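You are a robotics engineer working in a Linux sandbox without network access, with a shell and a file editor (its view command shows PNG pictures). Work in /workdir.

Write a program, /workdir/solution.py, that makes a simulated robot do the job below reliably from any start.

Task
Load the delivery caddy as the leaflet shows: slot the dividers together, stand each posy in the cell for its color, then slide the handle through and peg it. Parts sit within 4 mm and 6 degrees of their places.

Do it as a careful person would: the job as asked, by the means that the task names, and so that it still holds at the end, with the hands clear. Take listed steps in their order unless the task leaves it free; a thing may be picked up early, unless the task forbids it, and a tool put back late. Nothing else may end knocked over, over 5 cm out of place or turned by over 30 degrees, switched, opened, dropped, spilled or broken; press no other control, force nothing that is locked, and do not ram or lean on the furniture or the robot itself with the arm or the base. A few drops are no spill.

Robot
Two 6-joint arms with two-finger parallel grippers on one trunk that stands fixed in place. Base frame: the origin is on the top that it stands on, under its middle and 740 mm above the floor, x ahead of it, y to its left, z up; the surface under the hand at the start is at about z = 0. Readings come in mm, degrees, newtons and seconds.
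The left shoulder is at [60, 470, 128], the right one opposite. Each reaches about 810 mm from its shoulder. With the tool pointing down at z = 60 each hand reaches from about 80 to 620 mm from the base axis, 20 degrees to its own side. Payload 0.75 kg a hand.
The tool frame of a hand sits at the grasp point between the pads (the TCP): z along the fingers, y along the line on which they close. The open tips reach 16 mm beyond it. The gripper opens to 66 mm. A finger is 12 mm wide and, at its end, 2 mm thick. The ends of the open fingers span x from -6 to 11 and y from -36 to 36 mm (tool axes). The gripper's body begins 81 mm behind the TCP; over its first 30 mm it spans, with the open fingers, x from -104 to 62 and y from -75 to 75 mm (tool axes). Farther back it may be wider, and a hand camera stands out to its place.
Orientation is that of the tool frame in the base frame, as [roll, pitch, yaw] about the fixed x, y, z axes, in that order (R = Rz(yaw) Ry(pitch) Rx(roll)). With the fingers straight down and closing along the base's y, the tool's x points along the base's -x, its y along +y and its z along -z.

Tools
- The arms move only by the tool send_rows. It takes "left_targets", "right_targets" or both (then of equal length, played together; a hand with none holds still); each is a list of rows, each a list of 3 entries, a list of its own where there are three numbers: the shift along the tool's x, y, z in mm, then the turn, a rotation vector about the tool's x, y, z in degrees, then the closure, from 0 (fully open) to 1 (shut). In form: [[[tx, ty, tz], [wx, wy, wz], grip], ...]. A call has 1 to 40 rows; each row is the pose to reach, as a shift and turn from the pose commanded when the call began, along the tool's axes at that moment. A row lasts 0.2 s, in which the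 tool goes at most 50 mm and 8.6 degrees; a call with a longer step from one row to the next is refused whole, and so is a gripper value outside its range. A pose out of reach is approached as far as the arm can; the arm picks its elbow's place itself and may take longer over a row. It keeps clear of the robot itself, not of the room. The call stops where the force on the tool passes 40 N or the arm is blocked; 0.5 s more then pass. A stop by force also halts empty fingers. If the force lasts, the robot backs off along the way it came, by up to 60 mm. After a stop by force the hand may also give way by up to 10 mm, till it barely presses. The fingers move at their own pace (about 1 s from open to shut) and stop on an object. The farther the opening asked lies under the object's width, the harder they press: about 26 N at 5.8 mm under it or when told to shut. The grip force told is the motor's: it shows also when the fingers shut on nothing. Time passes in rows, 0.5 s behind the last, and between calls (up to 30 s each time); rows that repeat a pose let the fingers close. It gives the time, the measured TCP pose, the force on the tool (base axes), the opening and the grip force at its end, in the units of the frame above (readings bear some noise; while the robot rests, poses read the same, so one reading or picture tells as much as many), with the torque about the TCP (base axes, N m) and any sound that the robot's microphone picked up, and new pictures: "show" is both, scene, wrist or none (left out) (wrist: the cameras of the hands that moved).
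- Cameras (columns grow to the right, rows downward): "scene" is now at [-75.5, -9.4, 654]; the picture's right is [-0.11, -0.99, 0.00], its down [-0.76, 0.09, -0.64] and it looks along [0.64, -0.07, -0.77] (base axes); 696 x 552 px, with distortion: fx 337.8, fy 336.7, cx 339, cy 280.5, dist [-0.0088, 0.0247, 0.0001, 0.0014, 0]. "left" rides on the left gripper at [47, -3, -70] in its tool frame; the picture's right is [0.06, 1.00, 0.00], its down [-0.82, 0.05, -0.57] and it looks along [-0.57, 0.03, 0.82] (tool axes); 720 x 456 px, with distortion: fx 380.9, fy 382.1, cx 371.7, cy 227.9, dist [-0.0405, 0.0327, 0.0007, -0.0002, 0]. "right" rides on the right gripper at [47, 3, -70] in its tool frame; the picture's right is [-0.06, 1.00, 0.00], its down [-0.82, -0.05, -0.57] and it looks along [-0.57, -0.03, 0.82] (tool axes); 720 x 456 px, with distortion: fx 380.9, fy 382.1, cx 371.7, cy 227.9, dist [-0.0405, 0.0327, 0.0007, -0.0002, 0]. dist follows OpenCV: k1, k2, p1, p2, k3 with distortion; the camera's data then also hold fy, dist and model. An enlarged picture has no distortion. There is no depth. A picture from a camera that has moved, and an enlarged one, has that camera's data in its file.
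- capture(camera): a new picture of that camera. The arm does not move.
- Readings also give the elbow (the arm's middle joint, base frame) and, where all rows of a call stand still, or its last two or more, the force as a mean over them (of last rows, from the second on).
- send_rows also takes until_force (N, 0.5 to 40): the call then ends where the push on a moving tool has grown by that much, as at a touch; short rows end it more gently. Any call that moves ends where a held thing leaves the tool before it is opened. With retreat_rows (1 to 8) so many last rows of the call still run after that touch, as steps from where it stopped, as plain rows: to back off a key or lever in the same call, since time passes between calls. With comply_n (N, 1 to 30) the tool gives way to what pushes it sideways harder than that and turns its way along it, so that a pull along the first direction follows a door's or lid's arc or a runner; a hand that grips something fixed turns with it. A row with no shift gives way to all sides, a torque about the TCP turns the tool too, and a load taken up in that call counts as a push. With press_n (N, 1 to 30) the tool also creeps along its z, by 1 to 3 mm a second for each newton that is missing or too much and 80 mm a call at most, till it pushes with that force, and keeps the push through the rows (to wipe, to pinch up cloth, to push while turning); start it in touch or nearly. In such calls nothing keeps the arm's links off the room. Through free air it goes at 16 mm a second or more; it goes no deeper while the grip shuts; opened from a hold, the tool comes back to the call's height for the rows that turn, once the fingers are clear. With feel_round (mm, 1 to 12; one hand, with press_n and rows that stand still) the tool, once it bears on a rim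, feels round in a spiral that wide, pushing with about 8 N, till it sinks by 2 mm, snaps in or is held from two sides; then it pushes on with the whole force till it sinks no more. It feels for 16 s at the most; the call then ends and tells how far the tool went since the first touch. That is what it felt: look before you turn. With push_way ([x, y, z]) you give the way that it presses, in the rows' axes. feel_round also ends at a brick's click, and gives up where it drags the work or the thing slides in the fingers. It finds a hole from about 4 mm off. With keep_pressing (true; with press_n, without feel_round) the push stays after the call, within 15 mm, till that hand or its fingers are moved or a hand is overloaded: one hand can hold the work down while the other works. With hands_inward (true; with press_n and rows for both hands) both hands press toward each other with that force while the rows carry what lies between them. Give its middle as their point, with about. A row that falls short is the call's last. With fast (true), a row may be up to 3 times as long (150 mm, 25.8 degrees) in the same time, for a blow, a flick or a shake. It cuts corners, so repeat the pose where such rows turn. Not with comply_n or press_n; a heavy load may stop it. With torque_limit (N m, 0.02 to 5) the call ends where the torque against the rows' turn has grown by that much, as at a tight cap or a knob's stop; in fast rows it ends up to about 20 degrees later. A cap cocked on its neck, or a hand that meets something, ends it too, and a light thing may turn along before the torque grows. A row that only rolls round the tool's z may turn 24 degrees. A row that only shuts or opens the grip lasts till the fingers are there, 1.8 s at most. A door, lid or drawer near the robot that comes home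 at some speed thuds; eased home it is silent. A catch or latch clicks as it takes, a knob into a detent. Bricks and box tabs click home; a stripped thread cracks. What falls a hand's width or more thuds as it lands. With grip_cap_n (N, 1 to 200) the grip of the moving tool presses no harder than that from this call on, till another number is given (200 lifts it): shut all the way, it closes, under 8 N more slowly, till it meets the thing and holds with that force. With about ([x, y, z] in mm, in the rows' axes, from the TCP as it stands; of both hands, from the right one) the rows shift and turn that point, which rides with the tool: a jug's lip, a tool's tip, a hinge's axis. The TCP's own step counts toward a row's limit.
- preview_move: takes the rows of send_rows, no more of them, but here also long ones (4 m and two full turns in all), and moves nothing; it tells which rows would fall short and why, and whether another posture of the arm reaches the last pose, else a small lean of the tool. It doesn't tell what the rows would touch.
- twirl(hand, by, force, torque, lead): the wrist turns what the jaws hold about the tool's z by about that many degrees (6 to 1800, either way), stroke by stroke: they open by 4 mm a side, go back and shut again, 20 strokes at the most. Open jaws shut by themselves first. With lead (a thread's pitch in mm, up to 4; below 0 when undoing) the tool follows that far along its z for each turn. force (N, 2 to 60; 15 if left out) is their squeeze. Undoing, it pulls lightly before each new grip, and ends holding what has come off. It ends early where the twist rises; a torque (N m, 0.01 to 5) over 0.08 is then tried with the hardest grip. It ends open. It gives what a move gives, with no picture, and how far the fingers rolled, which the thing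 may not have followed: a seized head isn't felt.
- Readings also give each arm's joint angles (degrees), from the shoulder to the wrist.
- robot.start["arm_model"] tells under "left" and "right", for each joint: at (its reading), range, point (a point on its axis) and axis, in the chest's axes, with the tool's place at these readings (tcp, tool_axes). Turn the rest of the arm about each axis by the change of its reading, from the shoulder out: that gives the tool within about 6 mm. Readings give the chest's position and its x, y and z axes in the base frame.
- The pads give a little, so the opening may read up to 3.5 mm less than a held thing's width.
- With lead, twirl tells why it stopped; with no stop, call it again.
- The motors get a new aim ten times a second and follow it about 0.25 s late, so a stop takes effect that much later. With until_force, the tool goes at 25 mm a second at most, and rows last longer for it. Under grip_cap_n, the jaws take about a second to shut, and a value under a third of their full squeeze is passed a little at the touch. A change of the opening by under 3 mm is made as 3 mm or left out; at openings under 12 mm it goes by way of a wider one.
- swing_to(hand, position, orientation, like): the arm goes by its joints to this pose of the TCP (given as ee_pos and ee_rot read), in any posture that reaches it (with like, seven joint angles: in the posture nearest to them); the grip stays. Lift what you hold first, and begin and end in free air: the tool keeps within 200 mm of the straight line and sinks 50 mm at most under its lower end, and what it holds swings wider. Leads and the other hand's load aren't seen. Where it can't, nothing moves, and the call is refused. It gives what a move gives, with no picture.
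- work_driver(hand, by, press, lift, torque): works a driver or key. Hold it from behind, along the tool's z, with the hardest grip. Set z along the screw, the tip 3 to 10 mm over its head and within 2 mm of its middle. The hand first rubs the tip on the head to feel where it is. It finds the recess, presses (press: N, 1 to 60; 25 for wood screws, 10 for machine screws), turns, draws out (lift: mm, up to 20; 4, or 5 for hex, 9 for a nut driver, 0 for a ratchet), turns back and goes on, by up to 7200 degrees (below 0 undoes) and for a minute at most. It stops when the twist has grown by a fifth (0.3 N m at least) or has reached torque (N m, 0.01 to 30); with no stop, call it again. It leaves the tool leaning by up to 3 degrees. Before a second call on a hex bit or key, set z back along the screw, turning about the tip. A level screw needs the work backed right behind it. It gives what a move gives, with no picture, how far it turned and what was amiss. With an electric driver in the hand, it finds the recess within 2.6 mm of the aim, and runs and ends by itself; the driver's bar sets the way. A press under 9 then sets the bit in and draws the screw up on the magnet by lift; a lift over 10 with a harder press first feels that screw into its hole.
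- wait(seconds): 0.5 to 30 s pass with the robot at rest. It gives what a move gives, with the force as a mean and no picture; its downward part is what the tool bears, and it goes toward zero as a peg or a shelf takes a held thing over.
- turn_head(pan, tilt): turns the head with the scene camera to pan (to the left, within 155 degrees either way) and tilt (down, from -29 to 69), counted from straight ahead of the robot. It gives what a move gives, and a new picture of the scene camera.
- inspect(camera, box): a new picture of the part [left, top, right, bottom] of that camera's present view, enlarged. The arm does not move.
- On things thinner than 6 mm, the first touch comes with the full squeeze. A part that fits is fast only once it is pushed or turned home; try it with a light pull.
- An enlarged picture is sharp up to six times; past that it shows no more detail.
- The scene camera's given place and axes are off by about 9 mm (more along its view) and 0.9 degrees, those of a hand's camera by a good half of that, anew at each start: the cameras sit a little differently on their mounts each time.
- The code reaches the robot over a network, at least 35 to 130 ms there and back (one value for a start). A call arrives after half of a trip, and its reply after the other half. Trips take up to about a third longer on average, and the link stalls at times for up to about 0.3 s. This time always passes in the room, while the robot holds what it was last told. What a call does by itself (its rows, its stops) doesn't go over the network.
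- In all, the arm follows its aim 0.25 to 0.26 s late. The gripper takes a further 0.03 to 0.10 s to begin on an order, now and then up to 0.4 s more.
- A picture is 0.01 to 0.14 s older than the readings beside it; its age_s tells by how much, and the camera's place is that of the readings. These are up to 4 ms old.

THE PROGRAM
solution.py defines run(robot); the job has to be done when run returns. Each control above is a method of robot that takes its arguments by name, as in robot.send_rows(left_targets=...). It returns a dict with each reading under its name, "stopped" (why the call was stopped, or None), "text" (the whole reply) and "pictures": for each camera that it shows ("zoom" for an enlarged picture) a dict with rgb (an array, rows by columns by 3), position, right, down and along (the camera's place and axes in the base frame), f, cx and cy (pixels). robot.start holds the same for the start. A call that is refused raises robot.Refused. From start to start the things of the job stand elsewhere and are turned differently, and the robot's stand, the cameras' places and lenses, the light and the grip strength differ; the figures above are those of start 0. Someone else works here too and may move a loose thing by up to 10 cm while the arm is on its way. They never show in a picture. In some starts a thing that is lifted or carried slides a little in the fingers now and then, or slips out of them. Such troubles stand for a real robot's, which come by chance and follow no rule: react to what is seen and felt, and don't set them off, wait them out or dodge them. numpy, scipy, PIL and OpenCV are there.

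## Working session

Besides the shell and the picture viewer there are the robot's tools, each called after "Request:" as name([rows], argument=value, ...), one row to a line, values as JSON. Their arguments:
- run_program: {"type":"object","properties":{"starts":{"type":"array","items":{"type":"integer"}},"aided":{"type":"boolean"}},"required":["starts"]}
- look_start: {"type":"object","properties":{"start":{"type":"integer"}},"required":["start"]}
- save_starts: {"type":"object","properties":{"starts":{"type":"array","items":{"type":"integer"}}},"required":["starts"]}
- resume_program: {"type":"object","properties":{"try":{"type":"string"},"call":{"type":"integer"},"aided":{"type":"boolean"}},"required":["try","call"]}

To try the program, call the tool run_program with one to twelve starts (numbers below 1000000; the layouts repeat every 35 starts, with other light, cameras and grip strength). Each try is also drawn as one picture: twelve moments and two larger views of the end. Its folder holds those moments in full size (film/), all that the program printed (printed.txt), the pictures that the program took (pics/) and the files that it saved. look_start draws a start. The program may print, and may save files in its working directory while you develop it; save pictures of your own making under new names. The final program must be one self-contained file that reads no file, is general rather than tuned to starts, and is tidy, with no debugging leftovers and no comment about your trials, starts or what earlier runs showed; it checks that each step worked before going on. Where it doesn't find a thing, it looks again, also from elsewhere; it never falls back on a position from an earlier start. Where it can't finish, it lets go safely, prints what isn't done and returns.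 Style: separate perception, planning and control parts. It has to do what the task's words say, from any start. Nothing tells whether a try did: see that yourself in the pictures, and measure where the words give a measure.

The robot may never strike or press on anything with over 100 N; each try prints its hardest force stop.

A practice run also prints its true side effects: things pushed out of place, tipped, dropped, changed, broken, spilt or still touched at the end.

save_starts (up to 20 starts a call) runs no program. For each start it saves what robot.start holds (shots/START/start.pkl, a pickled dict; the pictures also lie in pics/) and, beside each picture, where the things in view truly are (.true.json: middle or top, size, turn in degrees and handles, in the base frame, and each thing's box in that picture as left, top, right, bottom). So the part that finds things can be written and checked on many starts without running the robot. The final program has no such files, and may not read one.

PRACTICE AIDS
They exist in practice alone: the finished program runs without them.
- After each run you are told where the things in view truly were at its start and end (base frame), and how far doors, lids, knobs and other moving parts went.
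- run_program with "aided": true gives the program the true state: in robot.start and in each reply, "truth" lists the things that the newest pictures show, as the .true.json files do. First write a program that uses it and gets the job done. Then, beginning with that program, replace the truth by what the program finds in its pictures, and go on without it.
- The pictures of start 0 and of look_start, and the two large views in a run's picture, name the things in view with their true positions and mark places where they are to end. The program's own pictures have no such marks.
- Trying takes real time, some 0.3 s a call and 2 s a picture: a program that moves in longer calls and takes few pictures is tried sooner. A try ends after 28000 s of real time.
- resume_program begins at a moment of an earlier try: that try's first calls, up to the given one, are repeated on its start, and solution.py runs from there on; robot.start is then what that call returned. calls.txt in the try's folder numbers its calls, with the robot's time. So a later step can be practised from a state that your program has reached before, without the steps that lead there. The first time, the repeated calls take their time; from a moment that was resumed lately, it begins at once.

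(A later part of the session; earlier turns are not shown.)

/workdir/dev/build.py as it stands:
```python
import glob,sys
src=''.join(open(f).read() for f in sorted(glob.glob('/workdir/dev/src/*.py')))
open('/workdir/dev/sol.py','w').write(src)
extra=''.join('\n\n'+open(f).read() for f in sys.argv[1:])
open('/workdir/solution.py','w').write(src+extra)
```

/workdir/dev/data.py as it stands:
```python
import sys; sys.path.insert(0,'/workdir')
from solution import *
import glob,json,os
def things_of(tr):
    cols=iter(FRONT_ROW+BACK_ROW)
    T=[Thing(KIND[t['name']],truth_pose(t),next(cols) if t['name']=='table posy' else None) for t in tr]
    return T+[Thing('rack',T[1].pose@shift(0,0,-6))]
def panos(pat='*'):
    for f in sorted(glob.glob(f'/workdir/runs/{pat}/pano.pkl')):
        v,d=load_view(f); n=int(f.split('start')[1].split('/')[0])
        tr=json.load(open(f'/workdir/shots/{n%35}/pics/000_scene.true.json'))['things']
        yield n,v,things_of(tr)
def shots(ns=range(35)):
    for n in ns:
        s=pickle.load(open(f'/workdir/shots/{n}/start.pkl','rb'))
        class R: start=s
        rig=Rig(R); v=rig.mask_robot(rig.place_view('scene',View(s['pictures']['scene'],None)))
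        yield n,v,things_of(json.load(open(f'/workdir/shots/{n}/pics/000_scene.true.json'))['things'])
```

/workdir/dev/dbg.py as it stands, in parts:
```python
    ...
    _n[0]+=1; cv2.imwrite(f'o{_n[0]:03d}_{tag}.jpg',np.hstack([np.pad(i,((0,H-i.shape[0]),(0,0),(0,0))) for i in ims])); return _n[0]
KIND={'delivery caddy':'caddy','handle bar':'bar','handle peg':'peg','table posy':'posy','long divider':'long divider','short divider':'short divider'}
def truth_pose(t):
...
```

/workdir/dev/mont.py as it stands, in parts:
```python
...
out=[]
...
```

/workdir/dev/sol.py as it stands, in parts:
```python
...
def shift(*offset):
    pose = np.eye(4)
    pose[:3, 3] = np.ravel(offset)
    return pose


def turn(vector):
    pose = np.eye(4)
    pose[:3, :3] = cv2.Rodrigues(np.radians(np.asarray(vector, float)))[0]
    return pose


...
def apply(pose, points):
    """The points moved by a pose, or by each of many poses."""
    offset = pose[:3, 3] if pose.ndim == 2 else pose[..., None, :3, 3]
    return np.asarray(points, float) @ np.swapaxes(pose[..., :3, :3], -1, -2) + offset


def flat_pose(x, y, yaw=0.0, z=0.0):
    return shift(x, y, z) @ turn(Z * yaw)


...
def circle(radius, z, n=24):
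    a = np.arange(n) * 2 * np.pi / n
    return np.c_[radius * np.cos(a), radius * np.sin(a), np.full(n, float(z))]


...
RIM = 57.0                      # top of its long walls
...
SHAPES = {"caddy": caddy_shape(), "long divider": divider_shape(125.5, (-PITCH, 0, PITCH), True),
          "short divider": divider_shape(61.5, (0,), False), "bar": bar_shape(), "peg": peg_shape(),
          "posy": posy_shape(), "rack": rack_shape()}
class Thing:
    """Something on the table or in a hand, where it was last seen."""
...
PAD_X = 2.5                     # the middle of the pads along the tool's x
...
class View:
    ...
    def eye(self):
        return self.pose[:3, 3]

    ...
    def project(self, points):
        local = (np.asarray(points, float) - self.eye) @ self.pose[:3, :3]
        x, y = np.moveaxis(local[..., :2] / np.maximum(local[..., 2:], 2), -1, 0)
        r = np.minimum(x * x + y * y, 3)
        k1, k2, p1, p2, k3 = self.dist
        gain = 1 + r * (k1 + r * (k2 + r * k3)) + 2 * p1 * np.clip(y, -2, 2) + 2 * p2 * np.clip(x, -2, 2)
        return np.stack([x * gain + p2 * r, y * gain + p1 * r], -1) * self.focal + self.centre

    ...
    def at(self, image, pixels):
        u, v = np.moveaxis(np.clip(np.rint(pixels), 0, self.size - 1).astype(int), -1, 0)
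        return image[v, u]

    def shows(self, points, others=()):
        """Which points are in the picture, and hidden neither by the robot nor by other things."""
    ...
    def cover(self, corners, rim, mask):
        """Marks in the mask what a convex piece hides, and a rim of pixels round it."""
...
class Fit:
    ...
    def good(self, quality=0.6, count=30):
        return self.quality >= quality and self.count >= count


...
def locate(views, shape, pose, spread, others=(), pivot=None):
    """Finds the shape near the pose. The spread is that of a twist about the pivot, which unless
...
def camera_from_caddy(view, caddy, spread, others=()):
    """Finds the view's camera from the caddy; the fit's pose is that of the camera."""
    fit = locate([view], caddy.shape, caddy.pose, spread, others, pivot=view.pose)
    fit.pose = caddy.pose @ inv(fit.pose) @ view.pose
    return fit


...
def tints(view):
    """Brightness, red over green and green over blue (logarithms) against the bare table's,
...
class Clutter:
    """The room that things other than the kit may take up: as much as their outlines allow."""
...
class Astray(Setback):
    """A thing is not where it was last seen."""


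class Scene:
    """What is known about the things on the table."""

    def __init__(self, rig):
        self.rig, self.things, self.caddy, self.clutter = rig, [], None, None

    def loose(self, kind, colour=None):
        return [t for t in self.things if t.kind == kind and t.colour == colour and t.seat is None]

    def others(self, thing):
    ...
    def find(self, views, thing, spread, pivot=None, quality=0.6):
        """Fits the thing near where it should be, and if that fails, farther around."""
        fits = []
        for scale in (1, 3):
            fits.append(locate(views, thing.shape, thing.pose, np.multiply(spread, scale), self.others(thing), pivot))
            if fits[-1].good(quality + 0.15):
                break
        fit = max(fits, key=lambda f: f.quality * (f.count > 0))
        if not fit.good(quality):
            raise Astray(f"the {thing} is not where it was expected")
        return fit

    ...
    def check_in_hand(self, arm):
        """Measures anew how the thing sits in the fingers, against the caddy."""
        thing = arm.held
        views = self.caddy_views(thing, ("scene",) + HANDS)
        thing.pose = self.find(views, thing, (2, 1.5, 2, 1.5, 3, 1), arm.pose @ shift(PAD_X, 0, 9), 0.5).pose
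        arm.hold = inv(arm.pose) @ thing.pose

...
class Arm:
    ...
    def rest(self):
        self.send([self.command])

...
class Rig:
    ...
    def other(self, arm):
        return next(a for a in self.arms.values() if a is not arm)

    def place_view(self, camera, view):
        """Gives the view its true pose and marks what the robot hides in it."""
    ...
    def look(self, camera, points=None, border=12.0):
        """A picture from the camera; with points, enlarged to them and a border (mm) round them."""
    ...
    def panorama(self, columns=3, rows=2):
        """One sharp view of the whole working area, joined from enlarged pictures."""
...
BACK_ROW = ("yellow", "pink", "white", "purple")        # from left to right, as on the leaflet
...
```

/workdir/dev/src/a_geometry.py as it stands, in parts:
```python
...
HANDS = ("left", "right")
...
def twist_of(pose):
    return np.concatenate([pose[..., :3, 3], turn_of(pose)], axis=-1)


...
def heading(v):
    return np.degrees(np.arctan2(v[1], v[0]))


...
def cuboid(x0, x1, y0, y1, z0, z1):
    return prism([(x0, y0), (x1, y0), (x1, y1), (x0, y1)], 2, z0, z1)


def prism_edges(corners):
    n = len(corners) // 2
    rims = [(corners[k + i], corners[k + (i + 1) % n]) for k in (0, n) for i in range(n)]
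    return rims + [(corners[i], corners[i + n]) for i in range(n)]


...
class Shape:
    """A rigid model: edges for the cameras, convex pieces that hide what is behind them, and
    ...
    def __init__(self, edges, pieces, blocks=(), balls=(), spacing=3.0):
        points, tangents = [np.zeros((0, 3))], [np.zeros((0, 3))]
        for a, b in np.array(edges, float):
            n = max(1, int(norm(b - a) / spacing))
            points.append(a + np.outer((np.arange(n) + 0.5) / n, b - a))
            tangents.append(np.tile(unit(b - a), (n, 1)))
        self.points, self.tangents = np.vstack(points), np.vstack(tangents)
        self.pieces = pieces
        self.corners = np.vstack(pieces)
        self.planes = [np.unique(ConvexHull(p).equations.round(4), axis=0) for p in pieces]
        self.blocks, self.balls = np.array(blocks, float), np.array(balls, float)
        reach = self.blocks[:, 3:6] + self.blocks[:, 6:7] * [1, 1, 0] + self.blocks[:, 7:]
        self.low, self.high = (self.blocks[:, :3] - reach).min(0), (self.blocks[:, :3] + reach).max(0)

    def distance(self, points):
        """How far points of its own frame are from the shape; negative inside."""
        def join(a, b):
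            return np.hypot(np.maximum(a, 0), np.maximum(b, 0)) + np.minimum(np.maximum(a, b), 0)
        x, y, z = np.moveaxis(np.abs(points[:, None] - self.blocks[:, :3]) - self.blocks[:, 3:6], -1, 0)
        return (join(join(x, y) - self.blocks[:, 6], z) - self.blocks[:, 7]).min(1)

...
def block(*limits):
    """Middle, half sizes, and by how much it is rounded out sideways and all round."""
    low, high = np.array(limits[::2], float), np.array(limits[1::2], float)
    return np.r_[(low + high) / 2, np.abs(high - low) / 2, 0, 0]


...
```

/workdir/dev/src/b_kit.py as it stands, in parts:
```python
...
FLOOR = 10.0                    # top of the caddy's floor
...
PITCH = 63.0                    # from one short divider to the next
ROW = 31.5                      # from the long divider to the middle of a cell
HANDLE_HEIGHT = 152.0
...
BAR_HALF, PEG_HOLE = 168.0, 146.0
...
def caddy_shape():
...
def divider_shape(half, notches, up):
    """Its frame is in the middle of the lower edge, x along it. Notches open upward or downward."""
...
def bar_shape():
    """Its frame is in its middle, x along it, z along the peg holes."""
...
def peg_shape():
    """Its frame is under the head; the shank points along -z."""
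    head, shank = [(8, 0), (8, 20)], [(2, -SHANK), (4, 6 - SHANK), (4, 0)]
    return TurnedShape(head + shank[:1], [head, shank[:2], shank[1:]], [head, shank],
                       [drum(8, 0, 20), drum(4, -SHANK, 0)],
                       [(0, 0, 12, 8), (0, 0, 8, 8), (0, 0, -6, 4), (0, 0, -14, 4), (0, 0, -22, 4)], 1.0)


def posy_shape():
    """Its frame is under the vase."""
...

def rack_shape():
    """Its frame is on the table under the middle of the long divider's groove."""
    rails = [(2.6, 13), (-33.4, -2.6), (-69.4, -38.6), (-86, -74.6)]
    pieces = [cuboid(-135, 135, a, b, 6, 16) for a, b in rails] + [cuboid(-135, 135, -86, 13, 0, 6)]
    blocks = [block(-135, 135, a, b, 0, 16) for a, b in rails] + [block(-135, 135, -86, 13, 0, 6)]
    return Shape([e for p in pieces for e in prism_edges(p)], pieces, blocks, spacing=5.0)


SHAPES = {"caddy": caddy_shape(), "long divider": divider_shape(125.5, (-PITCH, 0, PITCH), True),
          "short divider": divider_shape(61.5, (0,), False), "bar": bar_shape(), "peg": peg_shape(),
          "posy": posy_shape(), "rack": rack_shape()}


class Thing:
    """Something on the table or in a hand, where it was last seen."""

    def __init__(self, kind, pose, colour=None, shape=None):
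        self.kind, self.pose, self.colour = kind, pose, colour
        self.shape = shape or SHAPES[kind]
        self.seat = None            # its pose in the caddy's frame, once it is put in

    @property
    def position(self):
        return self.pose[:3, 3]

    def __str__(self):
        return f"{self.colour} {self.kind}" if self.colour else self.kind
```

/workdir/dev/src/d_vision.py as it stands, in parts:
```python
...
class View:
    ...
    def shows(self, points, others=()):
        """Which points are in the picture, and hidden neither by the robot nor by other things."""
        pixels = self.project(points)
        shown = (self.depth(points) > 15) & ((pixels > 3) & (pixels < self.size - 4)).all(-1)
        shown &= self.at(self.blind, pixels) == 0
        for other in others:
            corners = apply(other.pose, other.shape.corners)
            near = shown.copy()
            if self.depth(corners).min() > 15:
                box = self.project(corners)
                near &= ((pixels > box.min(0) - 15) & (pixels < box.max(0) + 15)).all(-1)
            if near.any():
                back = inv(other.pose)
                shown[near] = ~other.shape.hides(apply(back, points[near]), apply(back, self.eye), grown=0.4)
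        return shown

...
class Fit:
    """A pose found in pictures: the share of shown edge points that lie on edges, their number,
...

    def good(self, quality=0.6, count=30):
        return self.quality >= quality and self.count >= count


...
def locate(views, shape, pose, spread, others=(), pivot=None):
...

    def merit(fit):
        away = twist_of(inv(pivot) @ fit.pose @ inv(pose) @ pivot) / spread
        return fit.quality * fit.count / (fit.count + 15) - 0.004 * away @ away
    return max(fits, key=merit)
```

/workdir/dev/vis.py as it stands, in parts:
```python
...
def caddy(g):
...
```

View /workdir/dev/m.png

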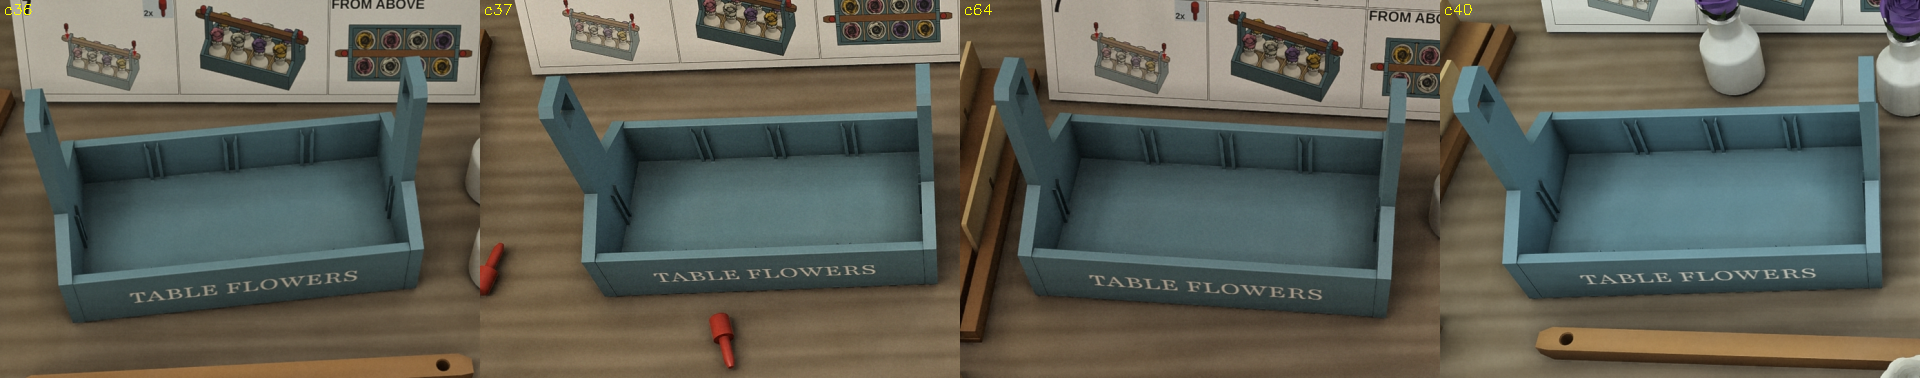

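```bash
cd /workdir/dev && cat > src/f_find.py <<'EOF'


# ======================================================================================
# Perception: finding the parts of the kit by their colours and their edges
# ======================================================================================
TINTS = {"teal": (-0.35, -0.24), "wood": (0.15, 0.18), "card": (0.06, 0.11), "red": (0.64, -0.02),
         "white": (-0.085, -0.095), "pink": (0.52, -0.38), "purple": (0.15, -0.67), "yellow": (0.2, 0.98)}

Looks = namedtuple("Looks", "marks rests yaws spread")


def lattice(xs, ys, zs):
    return np.array(list(itertools.product(xs, ys, zs)), float)


def divider_looks(half):
    return Looks([("card", 1, lattice(np.linspace(8 - half, half - 8, 8), [0], (6, 22, 38)))],
                 [shift(0, 22, 2) @ turn(90 * X)], range(0, 360, 6), (5, 5, 1, 1, 1, 3))


# Marks are (colour, weight, points); None stands for the thing's own colour, and points with a
# negative weight lie outside it. Rests are the ways it can lie on the table, the usual one first.
LOOKS = {
    "caddy": Looks([("teal", 1, np.vstack([lattice(range(-120, 121, 30), (-66, 66), (8, 50)), lattice((-131, 131), [0], (60, 100, 130))])),
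                    ("teal", -0.5, np.vstack([lattice(range(-120, 121, 40), [-82], [0]), lattice(range(-80, 81, 40), [82], [RIM])]))],
                   [np.eye(4)], range(-180, 0, 4), (6, 6, 0, 0, 0, 3)),
    "rack": Looks([("wood", 1, lattice(range(-128, 129, 32), (-80, -55, -18, 7), [12])),
                   ("wood", -0.5, np.vstack([lattice(range(-120, 121, 40), [-98], [0]), lattice((-146, 160), (-80, -55), [0])]))],
                  [np.eye(4)], range(0, 360, 4), (7, 7, 1, 0.2, 0.2, 2.5)),
    "posy": Looks([("white", 0.5, np.vstack([circle(19, 6, 6), circle(17, 36, 6)])), (None, 0.5, circle(11, 107, 8)),
                   ("white", -0.25, circle(38, 10, 12)), (None, -0.25, circle(32, 118, 12))],
                  [np.eye(4), shift(-40, 0, 26) @ turn(90 * Y)], range(0, 360, 10), (4, 4, 1, 0.3, 0.3, 5)),
    "bar": Looks([("wood", 1, lattice(range(-160, 161, 16), [0], [0])),
                  ("wood", -0.7, np.vstack([lattice(range(-150, 151, 50), (-28, 28), [0]), lattice((-186, 186), [0], [0])]))],
                 [shift(9 * Z), shift(9 * Z) @ turn(90 * X)], range(0, 180, 2), (6, 6, 1, 0.2, 0.2, 1.5)),
    "peg": Looks([("red", 1, np.vstack([circle(4.5, 4, 4), circle(4.5, 16, 4), lattice([0], [0], (-4, -10, -16, -21))])),
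                  ("red", -0.5, np.vstack([circle(9, -14, 4), lattice([0], [0], (29, -33))]))],
                 [shift(8 * Z) @ turn(90 * Y), shift(20 * Z) @ turn(180 * Y)], range(0, 360, 12), (2.5, 2.5, 1, 1, 1, 7)),
    "long divider": divider_looks(125), "short divider": divider_looks(61),
}


class Search:
    """Looks for things that rest on the table, in a wide view of it."""

    STEP, PAD = 3.0, 66
    GRID = np.stack(np.meshgrid(np.arange(-90, 760, STEP), np.arange(-620, 720, STEP), [0], indexing="ij"), -1)[:, :, 0]

    def __init__(self, view):
        self.view, tint = view, tints(view)[..., 1:]
        self.likeness = {name: np.exp(-(norm(tint - np.float32(t), axis=2) / (0.35 * norm(t) + 0.025)) ** 4)
                         for name, t in TINTS.items()}

    def colour_match(self, thing, others):
        """How well the worst matching of the thing's colours shows where it should."""
        matches = []
        for colour, weight, points in LOOKS[thing.kind].marks:
            points = apply(thing.pose, points)
            points = points[self.view.shows(points, others)]
            if weight > 0:
                matches.append(self.view.at(self.likeness[colour or thing.colour], self.view.project(points)).sum() / (len(points) + 0.5))
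        return min(matches)

    def guesses(self, kind, colour, rest, known, how_many):
        """The resting poses that match best in colour, in what the known things leave unexplained."""
        looks, view, hidden, layers = LOOKS[kind], self.view, self.view.blind.copy(), {}
        hidden[[0, -1]] = hidden[:, [0, -1]] = 1
        for thing in known:
            for piece in thing.shape.pieces:
                view.cover(apply(thing.pose, piece), 1, hidden)

        def layer(name, level):
            if (name, level) not in layers:
                seen = view.at(np.where(hidden, 0.3, self.likeness[name]), view.project(self.GRID + level * Z))
                layers[name, level] = np.pad(seen.astype(np.float32), self.PAD)
            return layers[name, level]

        round_here = isinstance(SHAPES[kind], TurnedShape) and abs(rest[2, 2]) > 0.9
        yaws = [0] if round_here else looks.yaws
        scores = np.zeros((len(yaws), *self.GRID.shape[:2]), np.float32)
        for score, yaw in zip(scores, yaws):
            for name, weight, points in looks.marks:
                for i, j, k in np.rint(apply(flat_pose(0, 0, yaw) @ rest, points) / self.STEP).astype(int):
                    seen = layer(name or colour, k * self.STEP)[self.PAD + i:, self.PAD + j:]
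                    score += weight / len(points) * seen[:score.shape[0], :score.shape[1]]
        for _ in range(how_many):
            n, i, j = np.unravel_index(scores.argmax(), scores.shape)
            if scores[n, i, j] < 0.38:
                return
            yield shift(self.GRID[i, j]) @ flat_pose(0, 0, yaws[n]) @ rest
            alike = np.cos(np.radians(np.subtract(yaws, yaws[n]))) > 0.7
            scores[alike, max(0, i - 5):i + 6, max(0, j - 5):j + 6] = 0

    def finds(self, kind, colours, rest, known):
        """Likely things of the kind in that way of resting, each with its merit, the best first."""
        found = []
        for colour in colours:
            for pose in self.guesses(kind, colour, rest, known, 40 if colour == "white" else 8):
                fit = locate([self.view], SHAPES[kind], pose, LOOKS[kind].spread, known)
                thing = Thing(kind, fit.pose, colour)
                found.append((fit.quality * fit.count / (fit.count + 10), self.colour_match(thing, known), thing))
        return sorted(found, key=lambda f: -f[0] * f[1])
EOF
python3 build.py dbg.py; cat > p3.py <<'EOF'
from data import *
kind=sys.argv[1]
for n,v,T in panos('011*'):
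    v.pose=camera_from_caddy(v,T[0],[6,6,12,1,1,1]).pose
    t0=time.time(); S=Search(v); t1=time.time()
    order=['caddy','posy','rack','long divider','short divider','bar','peg']
    known=[t for t in T if order.index(t.kind)<order.index(kind)]
    F=S.finds(kind,BACK_ROW if kind=='posy' else [None],LOOKS[kind].rests[0],known)
    tt=[t for t in T if t.kind==kind]; good={}; bad=[]
    for q,c,th in F:
        t=min(tt,key=lambda t:norm(t.position-th.position)); d=norm(t.position-th.position)
        if d<6 and t.colour==th.colour: good.setdefault(id(t),f'{q:.2f}/{c:.2f}')
        else: bad.append(f'{q:.2f}/{c:.2f}@{d:.0f}')
    print(n,len(good),'/',len(tt),*list(good.values())[-4:],'| bad',*bad[:4],f'{t1-t0:.1f} {time.time()-t1:.1f}s')
EOF
for k in caddy posy rack bar peg; do echo $k; python3 p3.py $k; done
```

```text
caddy
36 1 / 1 0.90/0.98 | bad 0.69/0.96@10 0.67/0.98@10 0.53/0.77@51 0.51/0.77@58 0.6 1.5s
37 1 / 1 0.94/0.97 | bad 0.60/0.82@42 0.51/0.86@41 0.52/0.81@63 0.48/0.76@77 0.5 1.5s
40 1 / 1 0.91/0.97 | bad 0.57/0.79@26 0.50/0.86@41 0.52/0.81@72 0.50/0.81@72 0.5 1.5s
42 1 / 1 0.95/0.97 | bad 0.69/0.97@10 0.52/0.77@68 0.51/0.77@50 0.47/0.77@70 0.5 1.3s
46 1 / 1 0.93/0.98 | bad 0.67/0.98@10 0.58/0.81@35 0.57/0.73@56 0.51/0.78@65 0.6 1.5s
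48 1 / 1 0.90/0.98 | bad 0.67/0.98@10 0.60/0.82@33 0.54/0.81@64 0.53/0.72@70 0.6 1.6s
52 1 / 1 0.92/0.98 | bad 0.60/0.87@35 0.61/0.77@59 0.54/0.77@53 0.54/0.77@67 0.6 1.5s
55 1 / 1 0.91/0.98 | bad 0.68/0.91@10 0.54/0.86@41 0.54/0.77@64 0.50/0.77@76 0.5 1.6s
58 1 / 1 0.94/0.97 | bad 0.76/0.90@10 0.51/0.86@40 0.51/0.81@66 0.50/0.72@58 0.6 1.5s
61 1 / 1 0.92/0.98 | bad 0.55/0.87@25 0.49/0.77@59 0.49/0.77@64 0.6 1.7s
64 1 / 1 0.90/0.98 | bad 0.56/0.91@8 0.59/0.80@58 0.59/0.80@58 0.56/0.82@43 0.6 1.6s
67 1 / 1 0.91/0.98 | bad 0.73/0.98@10 0.72/0.96@10 0.62/0.86@38 0.59/0.77@68 0.6 1.6s
posy
36 8 / 8 0.84/0.90 0.81/0.93 0.80/0.76 0.73/0.61 | bad 0.42/0.76@48 0.39/0.80@62 0.44/0.69@46 0.31/0.94@325 0.6 3.9s
37 8 / 8 0.84/0.85 0.77/0.85 0.85/0.73 0.79/0.71 | bad 0.43/0.77@289 0.45/0.72@25 0.47/0.67@436 0.45/0.68@95 0.6 3.8s
40 8 / 8 0.84/0.83 0.83/0.83 0.84/0.54 0.77/0.59 | bad 0.54/0.49@104 0.32/0.76@206 0.48/0.50@89 0.34/0.72@274 0.7 3.8s
42 8 / 8 0.86/0.82 0.81/0.75 0.84/0.71 0.78/0.74 | bad 0.41/0.93@177 0.49/0.69@45 0.38/0.89@185 0.37/0.89@174 0.6 3.8s
46 8 / 8 0.85/0.76 0.84/0.72 0.78/0.71 0.87/0.57 | bad 0.57/0.68@127 0.40/0.81@141 0.47/0.68@31 0.45/0.70@103 0.6 3.5s
48 8 / 8 0.82/0.88 0.83/0.83 0.85/0.79 0.86/0.55 | bad 0.41/0.86@151 0.35/0.90@324 0.51/0.58@97 0.32/0.91@319 0.5 3.7s
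52 8 / 8 0.85/0.86 0.79/0.92 0.85/0.84 0.76/0.88 | bad 0.39/0.84@76 0.40/0.72@100 0.31/0.82@83 0.36/0.70@269 0.6 3.5s
55 8 / 8 0.81/0.84 0.87/0.71 0.82/0.75 0.87/0.44 | bad 0.45/0.81@225 0.34/0.91@344 0.32/0.92@385 0.37/0.77@285 0.6 4.0s
58 8 / 8 0.81/0.90 0.88/0.81 0.84/0.78 0.87/0.63 | bad 0.51/0.79@29 0.38/0.88@406 0.35/0.88@414 0.61/0.50@38 0.6 3.5s
61 8 / 8 0.80/0.85 0.79/0.85 0.81/0.74 0.81/0.68 | bad 0.56/0.74@120 0.44/0.92@10 0.31/0.92@308 0.39/0.70@192 0.5 3.3s
64 8 / 8 0.79/0.94 0.81/0.84 0.83/0.63 0.78/0.63 | bad 0.47/0.78@28 0.41/0.75@11 0.40/0.71@123 0.38/0.73@305 0.5 3.4s
67 8 / 8 0.79/0.93 0.79/0.91 0.83/0.86 0.84/0.82 | bad 0.55/0.86@88 0.47/0.92@75 0.42/0.86@127 0.47/0.76@60 0.5 3.3s
rack
36 1 / 1 0.73/0.72 | bad 0.62/0.73@74 0.62/0.72@74 0.61/0.72@74 0.60/0.64@37 0.5 1.1s
37 1 / 1 0.68/0.72 | bad 0.64/0.71@74 0.64/0.70@11 0.55/0.70@6 0.57/0.67@75 0.5 1.1s
40 1 / 1 0.58/0.81 | bad 0.58/0.79@73 0.58/0.79@73 0.47/0.73@27 0.48/0.60@89 0.6 1.2s
42 1 / 1 0.74/0.46 | bad 0.63/0.49@67 0.66/0.47@74 0.66/0.35@19 0.62/0.37@27 0.6 1.4s
46 1 / 1 0.74/0.73 | bad 0.63/0.74@72 0.62/0.75@72 0.63/0.73@73 0.6 1.3s
48 1 / 1 0.74/0.73 | bad 0.61/0.72@74 0.61/0.72@73 0.62/0.69@42 0.6 1.1s
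52 1 / 1 0.73/0.67 | bad 0.72/0.75@74 0.72/0.65@73 0.71/0.65@74 0.63/0.57@100 0.6 1.4s
55 1 / 1 0.70/0.69 | bad 0.60/0.71@72 0.59/0.69@73 0.58/0.69@73 0.58/0.68@73 0.6 1.3s
58 1 / 1 0.70/0.80 | bad 0.59/0.77@29 0.57/0.72@54 0.56/0.71@54 0.49/0.61@84 0.6 1.2s
61 1 / 1 0.76/0.59 | bad 0.64/0.60@39 0.64/0.59@73 0.63/0.59@73 0.63/0.38@52 0.5 1.2s
64 1 / 1 0.68/0.49 | bad 0.65/0.52@73 0.61/0.53@69 0.59/0.47@93 0.56/0.49@97 0.6 1.4s
67 1 / 1 0.75/0.54 | bad 0.68/0.56@73 0.69/0.54@73 0.64/0.54@73 0.69/0.45@21 0.6 1.2s
bar
36 1 / 1 0.94/0.97 | bad 0.81/0.91@25 0.80/0.88@26 0.78/0.88@41 0.75/0.84@45 0.5 1.0s
37 1 / 1 0.94/0.92 | bad 0.77/0.90@27 0.78/0.85@85 0.78/0.83@40 0.78/0.82@59 0.6 1.1s
40 1 / 1 0.94/0.97 | bad 0.78/0.91@26 0.67/0.83@46 0.68/0.78@53 0.64/0.78@64 0.6 1.1s
42 1 / 1 0.97/0.93 | bad 0.80/0.82@46 0.72/0.84@31 0.74/0.73@69 0.71/0.73@85 0.5 1.1s
46 1 / 1 0.94/0.91 | bad 0.75/0.81@50 0.73/0.76@26 0.44/0.76@497 0.54/0.12@471 0.5 1.0s
48 1 / 1 0.94/0.97 | bad 0.81/0.92@25 0.81/0.92@16 0.81/0.87@48 0.82/0.86@62 0.5 1.0s
52 1 / 1 0.96/0.91 | bad 0.81/0.87@26 0.73/0.82@33 0.72/0.77@51 0.63/0.73@64 0.5 0.9s
55 1 / 1 0.95/0.91 | bad 0.79/0.88@26 0.78/0.88@27 0.70/0.79@59 0.69/0.79@59 0.5 0.9s
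58 1 / 1 0.97/0.95 | bad 0.76/0.88@28 0.74/0.83@37 0.72/0.83@60 0.68/0.83@142 0.5 1.0s
61 1 / 1 0.94/0.92 | bad 0.79/0.90@27 0.76/0.87@27 0.70/0.78@51 0.68/0.78@53 0.5 1.0s
64 1 / 1 0.94/0.97 | bad 0.82/0.88@41 0.79/0.88@26 0.80/0.83@57 0.77/0.85@34 0.5 1.1s
67 1 / 1 0.92/0.89 | bad 0.80/0.91@9 0.78/0.89@22 0.78/0.89@22 0.78/0.83@28 0.5 1.2s
peg
36 2 / 2 0.91/0.90 0.84/0.86 | bad 0.67/0.59@20 0.42/0.62@19 0.36/0.58@12 0.39/0.52@14 0.6 0.6s
37 2 / 2 0.78/0.88 0.88/0.77 | bad 0.43/0.58@17 0.49/0.51@20 0.41/0.54@20 0.54/0.29@17 0.5 0.6s
40 2 / 2 0.90/0.83 0.74/0.82 | bad 0.58/0.58@19 0.67/0.47@20 0.37/0.72@12 0.44/0.51@18 0.5 0.6s
42 2 / 2 0.93/0.88 0.90/0.87 | bad 0.88/0.83@19 0.60/0.61@20 0.47/0.50@20 0.31/0.62@18 0.5 0.6s
46 2 / 2 0.88/0.86 0.77/0.79 | bad 0.50/0.79@16 0.60/0.55@19 0.41/0.56@17 0.37/0.47@9 0.6 0.6s
48 2 / 2 0.87/0.79 0.84/0.71 | bad 0.64/0.48@20 0.48/0.49@20 0.56/0.40@17 0.47/0.39@11 0.5 0.6s
52 2 / 2 0.88/0.90 0.93/0.81 | bad 0.78/0.66@20 0.69/0.55@19 0.46/0.61@22 0.36/0.61@9 0.5 0.6s
55 2 / 2 0.85/0.81 0.85/0.78 | bad 0.59/0.60@8 0.69/0.49@20 0.37/0.49@9 0.40/0.38@17 0.5 0.6s
58 2 / 2 0.93/0.83 0.92/0.74 | bad 0.63/0.48@19 0.44/0.56@12 0.34/0.52@19 0.32/0.50@17 0.5 0.6s
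61 2 / 2 0.81/0.90 0.90/0.74 | bad 0.48/0.59@15 0.48/0.55@8 0.45/0.52@17 0.49/0.40@19 0.5 0.6s
64 2 / 2 0.91/0.78 0.95/0.70 | bad 0.64/0.54@6 0.45/0.41@15 0.45/0.36@11 0.54/0.25@18 0.6 0.7s
67 2 / 2 0.91/0.86 0.79/0.87 | bad 0.74/0.54@20 0.60/0.57@19 0.51/0.61@10 0.51/0.53@8 0.5 0.6s
```

```bash
cd /workdir/dev && grep -h -i -o ".\{80\}out of reach.\{160\}\|.\{100\}commanded pose is now.\{60\}" -r ../runs/*/printed.txt ../runs/*/out.txt ../runs/*/calls.txt | sort | uniq | head -5; tail -3 ../runs/009_start0/calls.txt | cut -c1-200
python3 - <<'EOF'
import re
def sub(f,a,b,c=1):
    s=open(f).read(); assert a in s,(f,a); open(f,'w').write(s.replace(a,b,c))
sub('src/a_geometry.py','''        points, tangents = [np.zeros((0, 3))], [np.zeros((0, 3))]
        for a, b in np.array(edges, float):''','''        self.edges = np.array(edges, float)
        points, tangents = [np.zeros((0, 3))], [np.zeros((0, 3))]
        for a, b in self.edges:''')
s=open('src/b_kit.py').read()
i=s.index('def rack_shape')
s=s[:i]+'''def rack_shape():
    """Its frame is on the table under its middle, x along the grooves."""
    rails = [(38.6, 49.5), (2.6, 33.4), (-33.4, -2.6), (-49.5, -38.6)]
    boxes = [(-135, 135, a, b, 6, 16) for a, b in rails] + [(-135, 135, -49.5, 49.5, 0, 6)]
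    pieces = [cuboid(*box) for box in boxes]
    return Shape([e for p in pieces for e in prism_edges(p)], pieces, [block(*box) for box in boxes], spacing=5.0)


SHAPES = {"caddy": caddy_shape(), "long divider": divider_shape(125.5, (-PITCH, 0, PITCH), True),
          "short divider": divider_shape(61.5, (0,), False), "bar": bar_shape(), "peg": peg_shape(),
          "posy": posy_shape(), "rack": rack_shape()}
PACKING = [("long divider", shift(0, 36, 6))] + [("short divider", shift(x, y, 6)) for x, y in ((-75, 0), (75, 0), (0, -36))]

BACK_ROW = ("yellow", "pink", "white", "purple")        # from left to right, as on the leaflet
FRONT_ROW = ("pink", "white", "purple", "yellow")

Step = namedtuple("Step", "name kind colour seat")
STEPS = (
    [Step("the long divider", "long divider", None, shift(0, 0, FLOOR))]
    + [Step(f"the {name} short divider", "short divider", None, flat_pose(x, 0, 90, FLOOR))
       for name, x in (("right", PITCH), ("middle", 0), ("left", -PITCH))]
    + [Step(f"the {colours[i]} posy of the {name} row", "posy", colours[i], shift((i - 1.5) * PITCH, y, FLOOR))
       for name, colours, y in (("back", BACK_ROW, ROW), ("front", FRONT_ROW, -ROW)) for i in (0, 1, 3, 2)]
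    + [Step("the handle", "bar", None, shift(0, 0, HANDLE_HEIGHT))]
    + [Step(f"the {name} peg", "peg", None, shift(x, 0, HANDLE_HEIGHT + 8.3))
       for name, x in (("left", -PEG_HOLE), ("right", PEG_HOLE))])


class Thing:
    """Something on the table or in a hand, with the pose in which it was last seen, if any."""

    def __init__(self, kind, pose=None, colour=None, shape=None, carrier=None, seat=None):
        self.kind, self.pose, self.colour = kind, pose, colour
        self.shape = shape or SHAPES[kind]
        self.carrier, self.seat = carrier, seat     # the rack or caddy that it sits in, and its pose there

    @property
    def position(self):
        return self.pose[:3, 3]

    @property
    def corners(self):
        return apply(self.pose, self.shape.corners)

    def __str__(self):
        return f"{self.colour} {self.kind}" if self.colour else self.kind
'''
open('src/b_kit.py','w').write(s)
sub('src/d_vision.py','''            corners = apply(other.pose, other.shape.corners)
''','''            corners = other.corners
''')
s=open('src/f_find.py').read()
s=s.replace('"marks rests yaws spread"','"marks rests yaws spread quality"')
s=s.replace('range(0, 360, 6), (5, 5, 1, 1, 1, 3))','range(0, 360, 6), (5, 5, 1, 1, 1, 3), 0.68)')
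s=s.replace('(6, 6, 0, 0, 0, 3))','(6, 6, 0, 0, 0, 3), 0.6)').replace('(7, 7, 1, 0.2, 0.2, 2.5))','(7, 7, 1, 0.2, 0.2, 2.5), 0.66)')
s=s.replace('(4, 4, 1, 0.3, 0.3, 5))','(4, 4, 1, 0.3, 0.3, 5), 0.66)').replace('(6, 6, 1, 0.2, 0.2, 1.5))','(6, 6, 1, 0.2, 0.2, 1.5), 0.8)').replace('(2.5, 2.5, 1, 1, 1, 7))','(2.5, 2.5, 1, 1, 1, 7), 0.66)')
s=s.replace('(-80, -55, -18, 7), [12]','(-44, -18, 18, 44), [12]').replace('[-98], [0]), lattice((-146, 160), (-80, -55), [0])','(-62, 62), [0]), lattice((-150, 150), (-40, 0, 40), [0])')
i=s.index('    def colour_match'); j=s.index('    def guesses')
s=s[:i]+'''    def colour_match(self, thing, others):
        """The share of the thing that is in sight, and how well the worst of its colours shows there."""
        shares, matches = [], []
        for colour, weight, points in LOOKS[thing.kind].marks:
            if weight > 0:
                points = apply(thing.pose, points)
                shown = self.view.shows(points, others)
                likeness = self.view.at(self.likeness[colour or thing.colour], self.view.project(points[shown]))
                shares.append(shown.mean())
                matches.append(likeness.sum() / (len(likeness) + 0.5))
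        return min(shares), min(matches)

'''+s[j:]
i=s.index('    def finds')
s=s[:i]+'''    def finds(self, kind, shape, colours, rest, known):
        """Things of the kind that rest in that way and are not known yet, the likeliest first."""
        looks, rated = LOOKS[kind], []
        for colour in colours:
            for pose in self.guesses(kind, colour, rest, known, 40 if colour == "white" else 10):
                fit = locate([self.view], shape, pose, looks.spread, known)
                thing = Thing(kind, fit.pose, colour)
                match = self.colour_match(thing, known)[1]
                if fit.merit > looks.quality and fit.share > 0.4 and match > 0.35:
                    rated.append((fit.merit + 0.3 * match, thing))
        return [thing for _, thing in sorted(rated, key=lambda pair: -pair[0])]
'''
open('src/f_find.py','w').write(s)
sub('src/d_vision.py','''    def good(self''','''    @property
    def merit(self):
        return self.quality * self.count / (self.count + 10)

    def good(self''')
sub('src/d_vision.py','''    def merit(fit):
        away = twist_of(inv(pivot) @ fit.pose @ inv(pose) @ pivot) / spread
        return fit.quality * fit.count / (fit.count + 15) - 0.004 * away @ away
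    return max(fits, key=merit)''','''    def rating(fit):
        away = twist_of(inv(pivot) @ fit.pose @ inv(pose) @ pivot) / spread
        return fit.merit - 0.004 * away @ away
    return max(fits, key=rating)''')
EOF
cat > src/f_scene.py <<'EOF'


# ======================================================================================
# Perception: keeping the picture of the scene up to date
# ======================================================================================
class Astray(Setback):
    """A thing is not where it was last seen."""


class Scene:
    """What is known about the things on the table."""

    def __init__(self, rig):
        self.rig, self.caddy, self.clutter = rig, Thing("caddy"), None
        rack = Thing("rack")
        self.kit = [self.caddy, rack, Thing("bar"), Thing("peg"), Thing("peg")]
        self.kit += [Thing("posy", colour=colour) for colour in BACK_ROW + FRONT_ROW]
        self.kit += [Thing(kind, carrier=rack, seat=seat) for kind, seat in PACKING]

    @property
    def things(self):
        return [t for t in self.kit if t.pose is not None]

    def others(self, thing):
        return [t for t in self.things if t is not thing]

    def riders(self, carrier):
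        return [t for t in self.kit if t.carrier is carrier]

    def on_table(self):
        return [t for t in self.things if t.carrier is None and t not in self.rig.held()]

    def spare(self, step):
        return [t for t in self.things if (t.kind, t.colour) == (step.kind, step.colour) and t.carrier is not self.caddy]

    def move(self, thing, pose):
        """Notes a new pose, or None for an unknown one, for the thing and all that sits in it."""
        thing.pose = pose
        for rider in self.riders(thing):
            rider.pose = None if pose is None else pose @ rider.seat

    def loaded_shape(self, thing):
        parts = [(np.eye(4), thing.shape)] + [(rider.seat, rider.shape) for rider in self.riders(thing)]
        if len(parts) == 1:
            return thing.shape
        return Shape(np.vstack([apply(seat, shape.edges) for seat, shape in parts]),
                     [apply(seat, piece) for seat, shape in parts for piece in shape.pieces], thing.shape.blocks, spacing=4.0)

    def level(self, view):
        """Corrects the scene camera's mount so that the caddy stands flat on the table."""
        guesses = Search(view).guesses("caddy", None, np.eye(4), [], 6)
        fit = max((locate([view], self.caddy.shape, pose, (9, 9, 9, 1, 1, 3)) for pose in guesses),
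                  key=lambda f: f.merit, default=Fit(None))
        if fit.good():
            close = self.rig.look("scene", apply(fit.pose, self.caddy.shape.corners))
            fit = locate([close], self.caddy.shape, fit.pose, (6, 6, 6, 1, 1, 1))
        if not fit.good(0.75):
            raise Astray("the caddy is not in sight")
        self.move(self.caddy, flat_pose(*fit.pose[:2, 3], heading(fit.pose[:, 0])))
        self.rig.scene_mount = inv(view.told) @ self.caddy.pose @ inv(fit.pose) @ view.pose
        self.rig.place_view("scene", view)

    def update(self, view, anew=False):
        """Forgets the things that are missing from the view (or anew, all that it shows well),
        and looks in it for all that have no known place."""
        search = Search(view)
        for thing in self.on_table():
            share, match = search.colour_match(thing, self.others(thing))
            if share > (0.3 if self.riders(thing) else 0.7) and (anew or match < 0.25):
                self.move(thing, None)
        for attempt, kind in itertools.product((0, 0, 1), LOOKS):
            lost = [t for t in self.kit if t.kind == kind and t.pose is None and t.carrier is None]
            if lost and attempt < len(LOOKS[kind].rests):
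                colours = list(dict.fromkeys(t.colour for t in lost))
                for found in search.finds(kind, self.loaded_shape(lost[0]), colours, LOOKS[kind].rests[attempt], self.things):
                    thing = next((t for t in lost if t.colour == found.colour and t.pose is None), None)
                    if thing and not any(overlap(found, other) for other in self.things):
                        self.move(thing, found.pose)

    def survey(self):
        """Takes in the whole table; the arms have to be out of the way."""
        view = self.rig.panorama()
        if self.clutter is None:
            self.level(view)
        self.update(view, anew=self.clutter is not None)
        self.clutter = Clutter(view, self.things)

    def glance(self):
        """Checks by their colours that the things in sight are still in their places."""
        search = Search(self.rig.look("scene"))
        for thing in self.on_table():
            share, match = search.colour_match(thing, self.others(thing))
            if share > 0.7 and match < 0.15:
                raise Astray(f"the {thing} has been moved")

    def find(self, views, thing, spread, pivot=None, quality=0.6, scales=(1, 3)):
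        """Fits the thing near where it should be, and if that fails, farther around."""
        fits = []
        for scale in scales:
            fits.append(locate(views, thing.shape, thing.pose, np.multiply(spread, scale), self.others(thing), pivot))
            if fits[-1].good(quality + 0.15):
                break
        fit = max(fits, key=lambda f: f.merit)
        if not fit.good(quality):
            raise Astray(f"the {thing} is not where it was expected")
        self.move(thing, fit.pose)

    def check_before_grasp(self, arm, thing):
        """Measures a thing anew, from the hand that is about to take it."""
        views = [self.rig.look(arm.hand, thing.corners), self.rig.look("scene", thing.corners, 60)]
        self.find(views, thing, (3, 3, 0.6, 0.1, 0.1, 5 if isinstance(thing.shape, TurnedShape) else 1))

    def check_caddy(self, view=None):
        """Measures the caddy anew, and tells how far it has moved."""
        before = self.caddy.corners
        self.find([view or self.rig.look("scene", before)], self.caddy, (2.5, 2.5, 0, 0, 0, 0.8), quality=0.62)
        return norm(self.caddy.corners - before, axis=1).max()

    def caddy_views(self, things):
        """Pictures of the caddy and the things. The caddy is found anew, and each camera set by it."""
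        corners = np.vstack([t.corners for t in [self.caddy] + things])
        views = [self.rig.look(camera, corners) for camera in ("scene",) + HANDS]
        self.check_caddy(views[0])
        for view in views[1:]:
            fit = camera_from_caddy(view, self.caddy, (1, 1, 1, 0.3, 0.3, 0.3), self.others(self.caddy))
            if fit.good(0.6, 80):
                view.pose = fit.pose
        return views

    def check_in_hand(self, arm):
        """Measures anew how the thing sits in the fingers, against the caddy."""
        views = self.caddy_views([arm.held])
        self.find(views, arm.held, (2, 1.5, 2, 1.5, 3, 1), arm.pose @ shift(PAD_X, 0, 9), 0.5, (1, 3, 6))
        arm.hold = inv(arm.pose) @ arm.held.pose

    def check_seat(self, views, thing, step):
        """Measures a thing that was let go in the caddy, and tells whether it sits in its place."""
        self.find(views, thing, (1.5, 1.5, 1.5, 1, 1, 1), quality=0.5)
        thing.seat = inv(self.caddy.pose) @ thing.pose
        off = inv(step.seat) @ thing.seat
        middle = (thing.shape.low + thing.shape.high) / 2
        axes = [2] if isinstance(thing.shape, TurnedShape) else [0, 2]
        seated = norm(apply(off, middle) - middle) < 3.0 and np.abs(off[axes, axes]).min() > np.cos(np.radians(5))
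        thing.carrier = self.caddy if seated else None
        return seated


def overlap(thing, other):
    inner = np.vstack([points for _, weight, points in LOOKS[thing.kind].marks if weight > 0])
    return other.shape.distance(apply(inv(other.pose) @ thing.pose, inner)).min() < 0
EOF
cat > p3.py <<'EOF'
from data import *
class R:
    def held(s): return []
for n,v,T in (panos(sys.argv[1]) if len(sys.argv)>1 else shots()):
    v.pose=camera_from_caddy(v,T[0],[6,6,12,1,1,1]).pose
    t0=time.time(); sc=Scene(R()); sc.update(v); out=[]; worst=0
    for th in sc.kit:
        if th.pose is None: out.append(f'MISS {th}'); continue
        d=min(norm(t.position-th.position) for t in T if str(t)==str(th))
        if d>4: out.append(f'{th} off {d:.0f}')
        else: worst=max(worst,d)
    print(n,f'{worst:.1f}',out,f'{time.time()-t0:.1f}s')
    if len(sys.argv)>2:
        c=Clutter(v,sc.things); im=cv2.applyColorMap(cv2.resize(c.heights[::-1,::-1]*8,None,fx=4,fy=4,interpolation=0),cv2.COLORMAP_TURBO)
        for t in sc.things:
            p=(t.corners-c.LOW)[:,:2]/10+.5; cv2.polylines(im,[cv2.convexHull(np.int32(np.c_[160-p[:,1],100-p[:,0]]*4))],True,(255,255,255))
        cv2.imwrite(f'/tmp/h{n}.png',im)
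EOF
python3 build.py dbg.py; python3 p3.py '011*' h; python3 mont.py 3 640 /tmp/h{36,37,40,42,46,48,52,55,58,61,64,67}.png
```

```text
689 937.2 s inspect
690 937.3 s inspect
691 937.4 s capture
36 2.5 ['rack off 37', 'white posy off 4'] 9.1s
37 2.2 ['rack off 37'] 8.6s
40 2.5 ['rack off 36'] 8.8s
42 3.3 ['rack off 37'] 8.5s
46 3.4 ['rack off 36'] 8.2s
48 2.0 ['rack off 36'] 8.3s
52 3.2 ['rack off 37', 'purple posy off 4'] 10.0s
55 1.9 ['rack off 35'] 9.4s
58 2.2 ['rack off 36'] 8.7s
61 3.0 ['rack off 36'] 9.0s
64 3.1 ['rack off 36', 'white posy off 4'] 9.0s
67 3.1 ['rack off 36'] 8.8s
```

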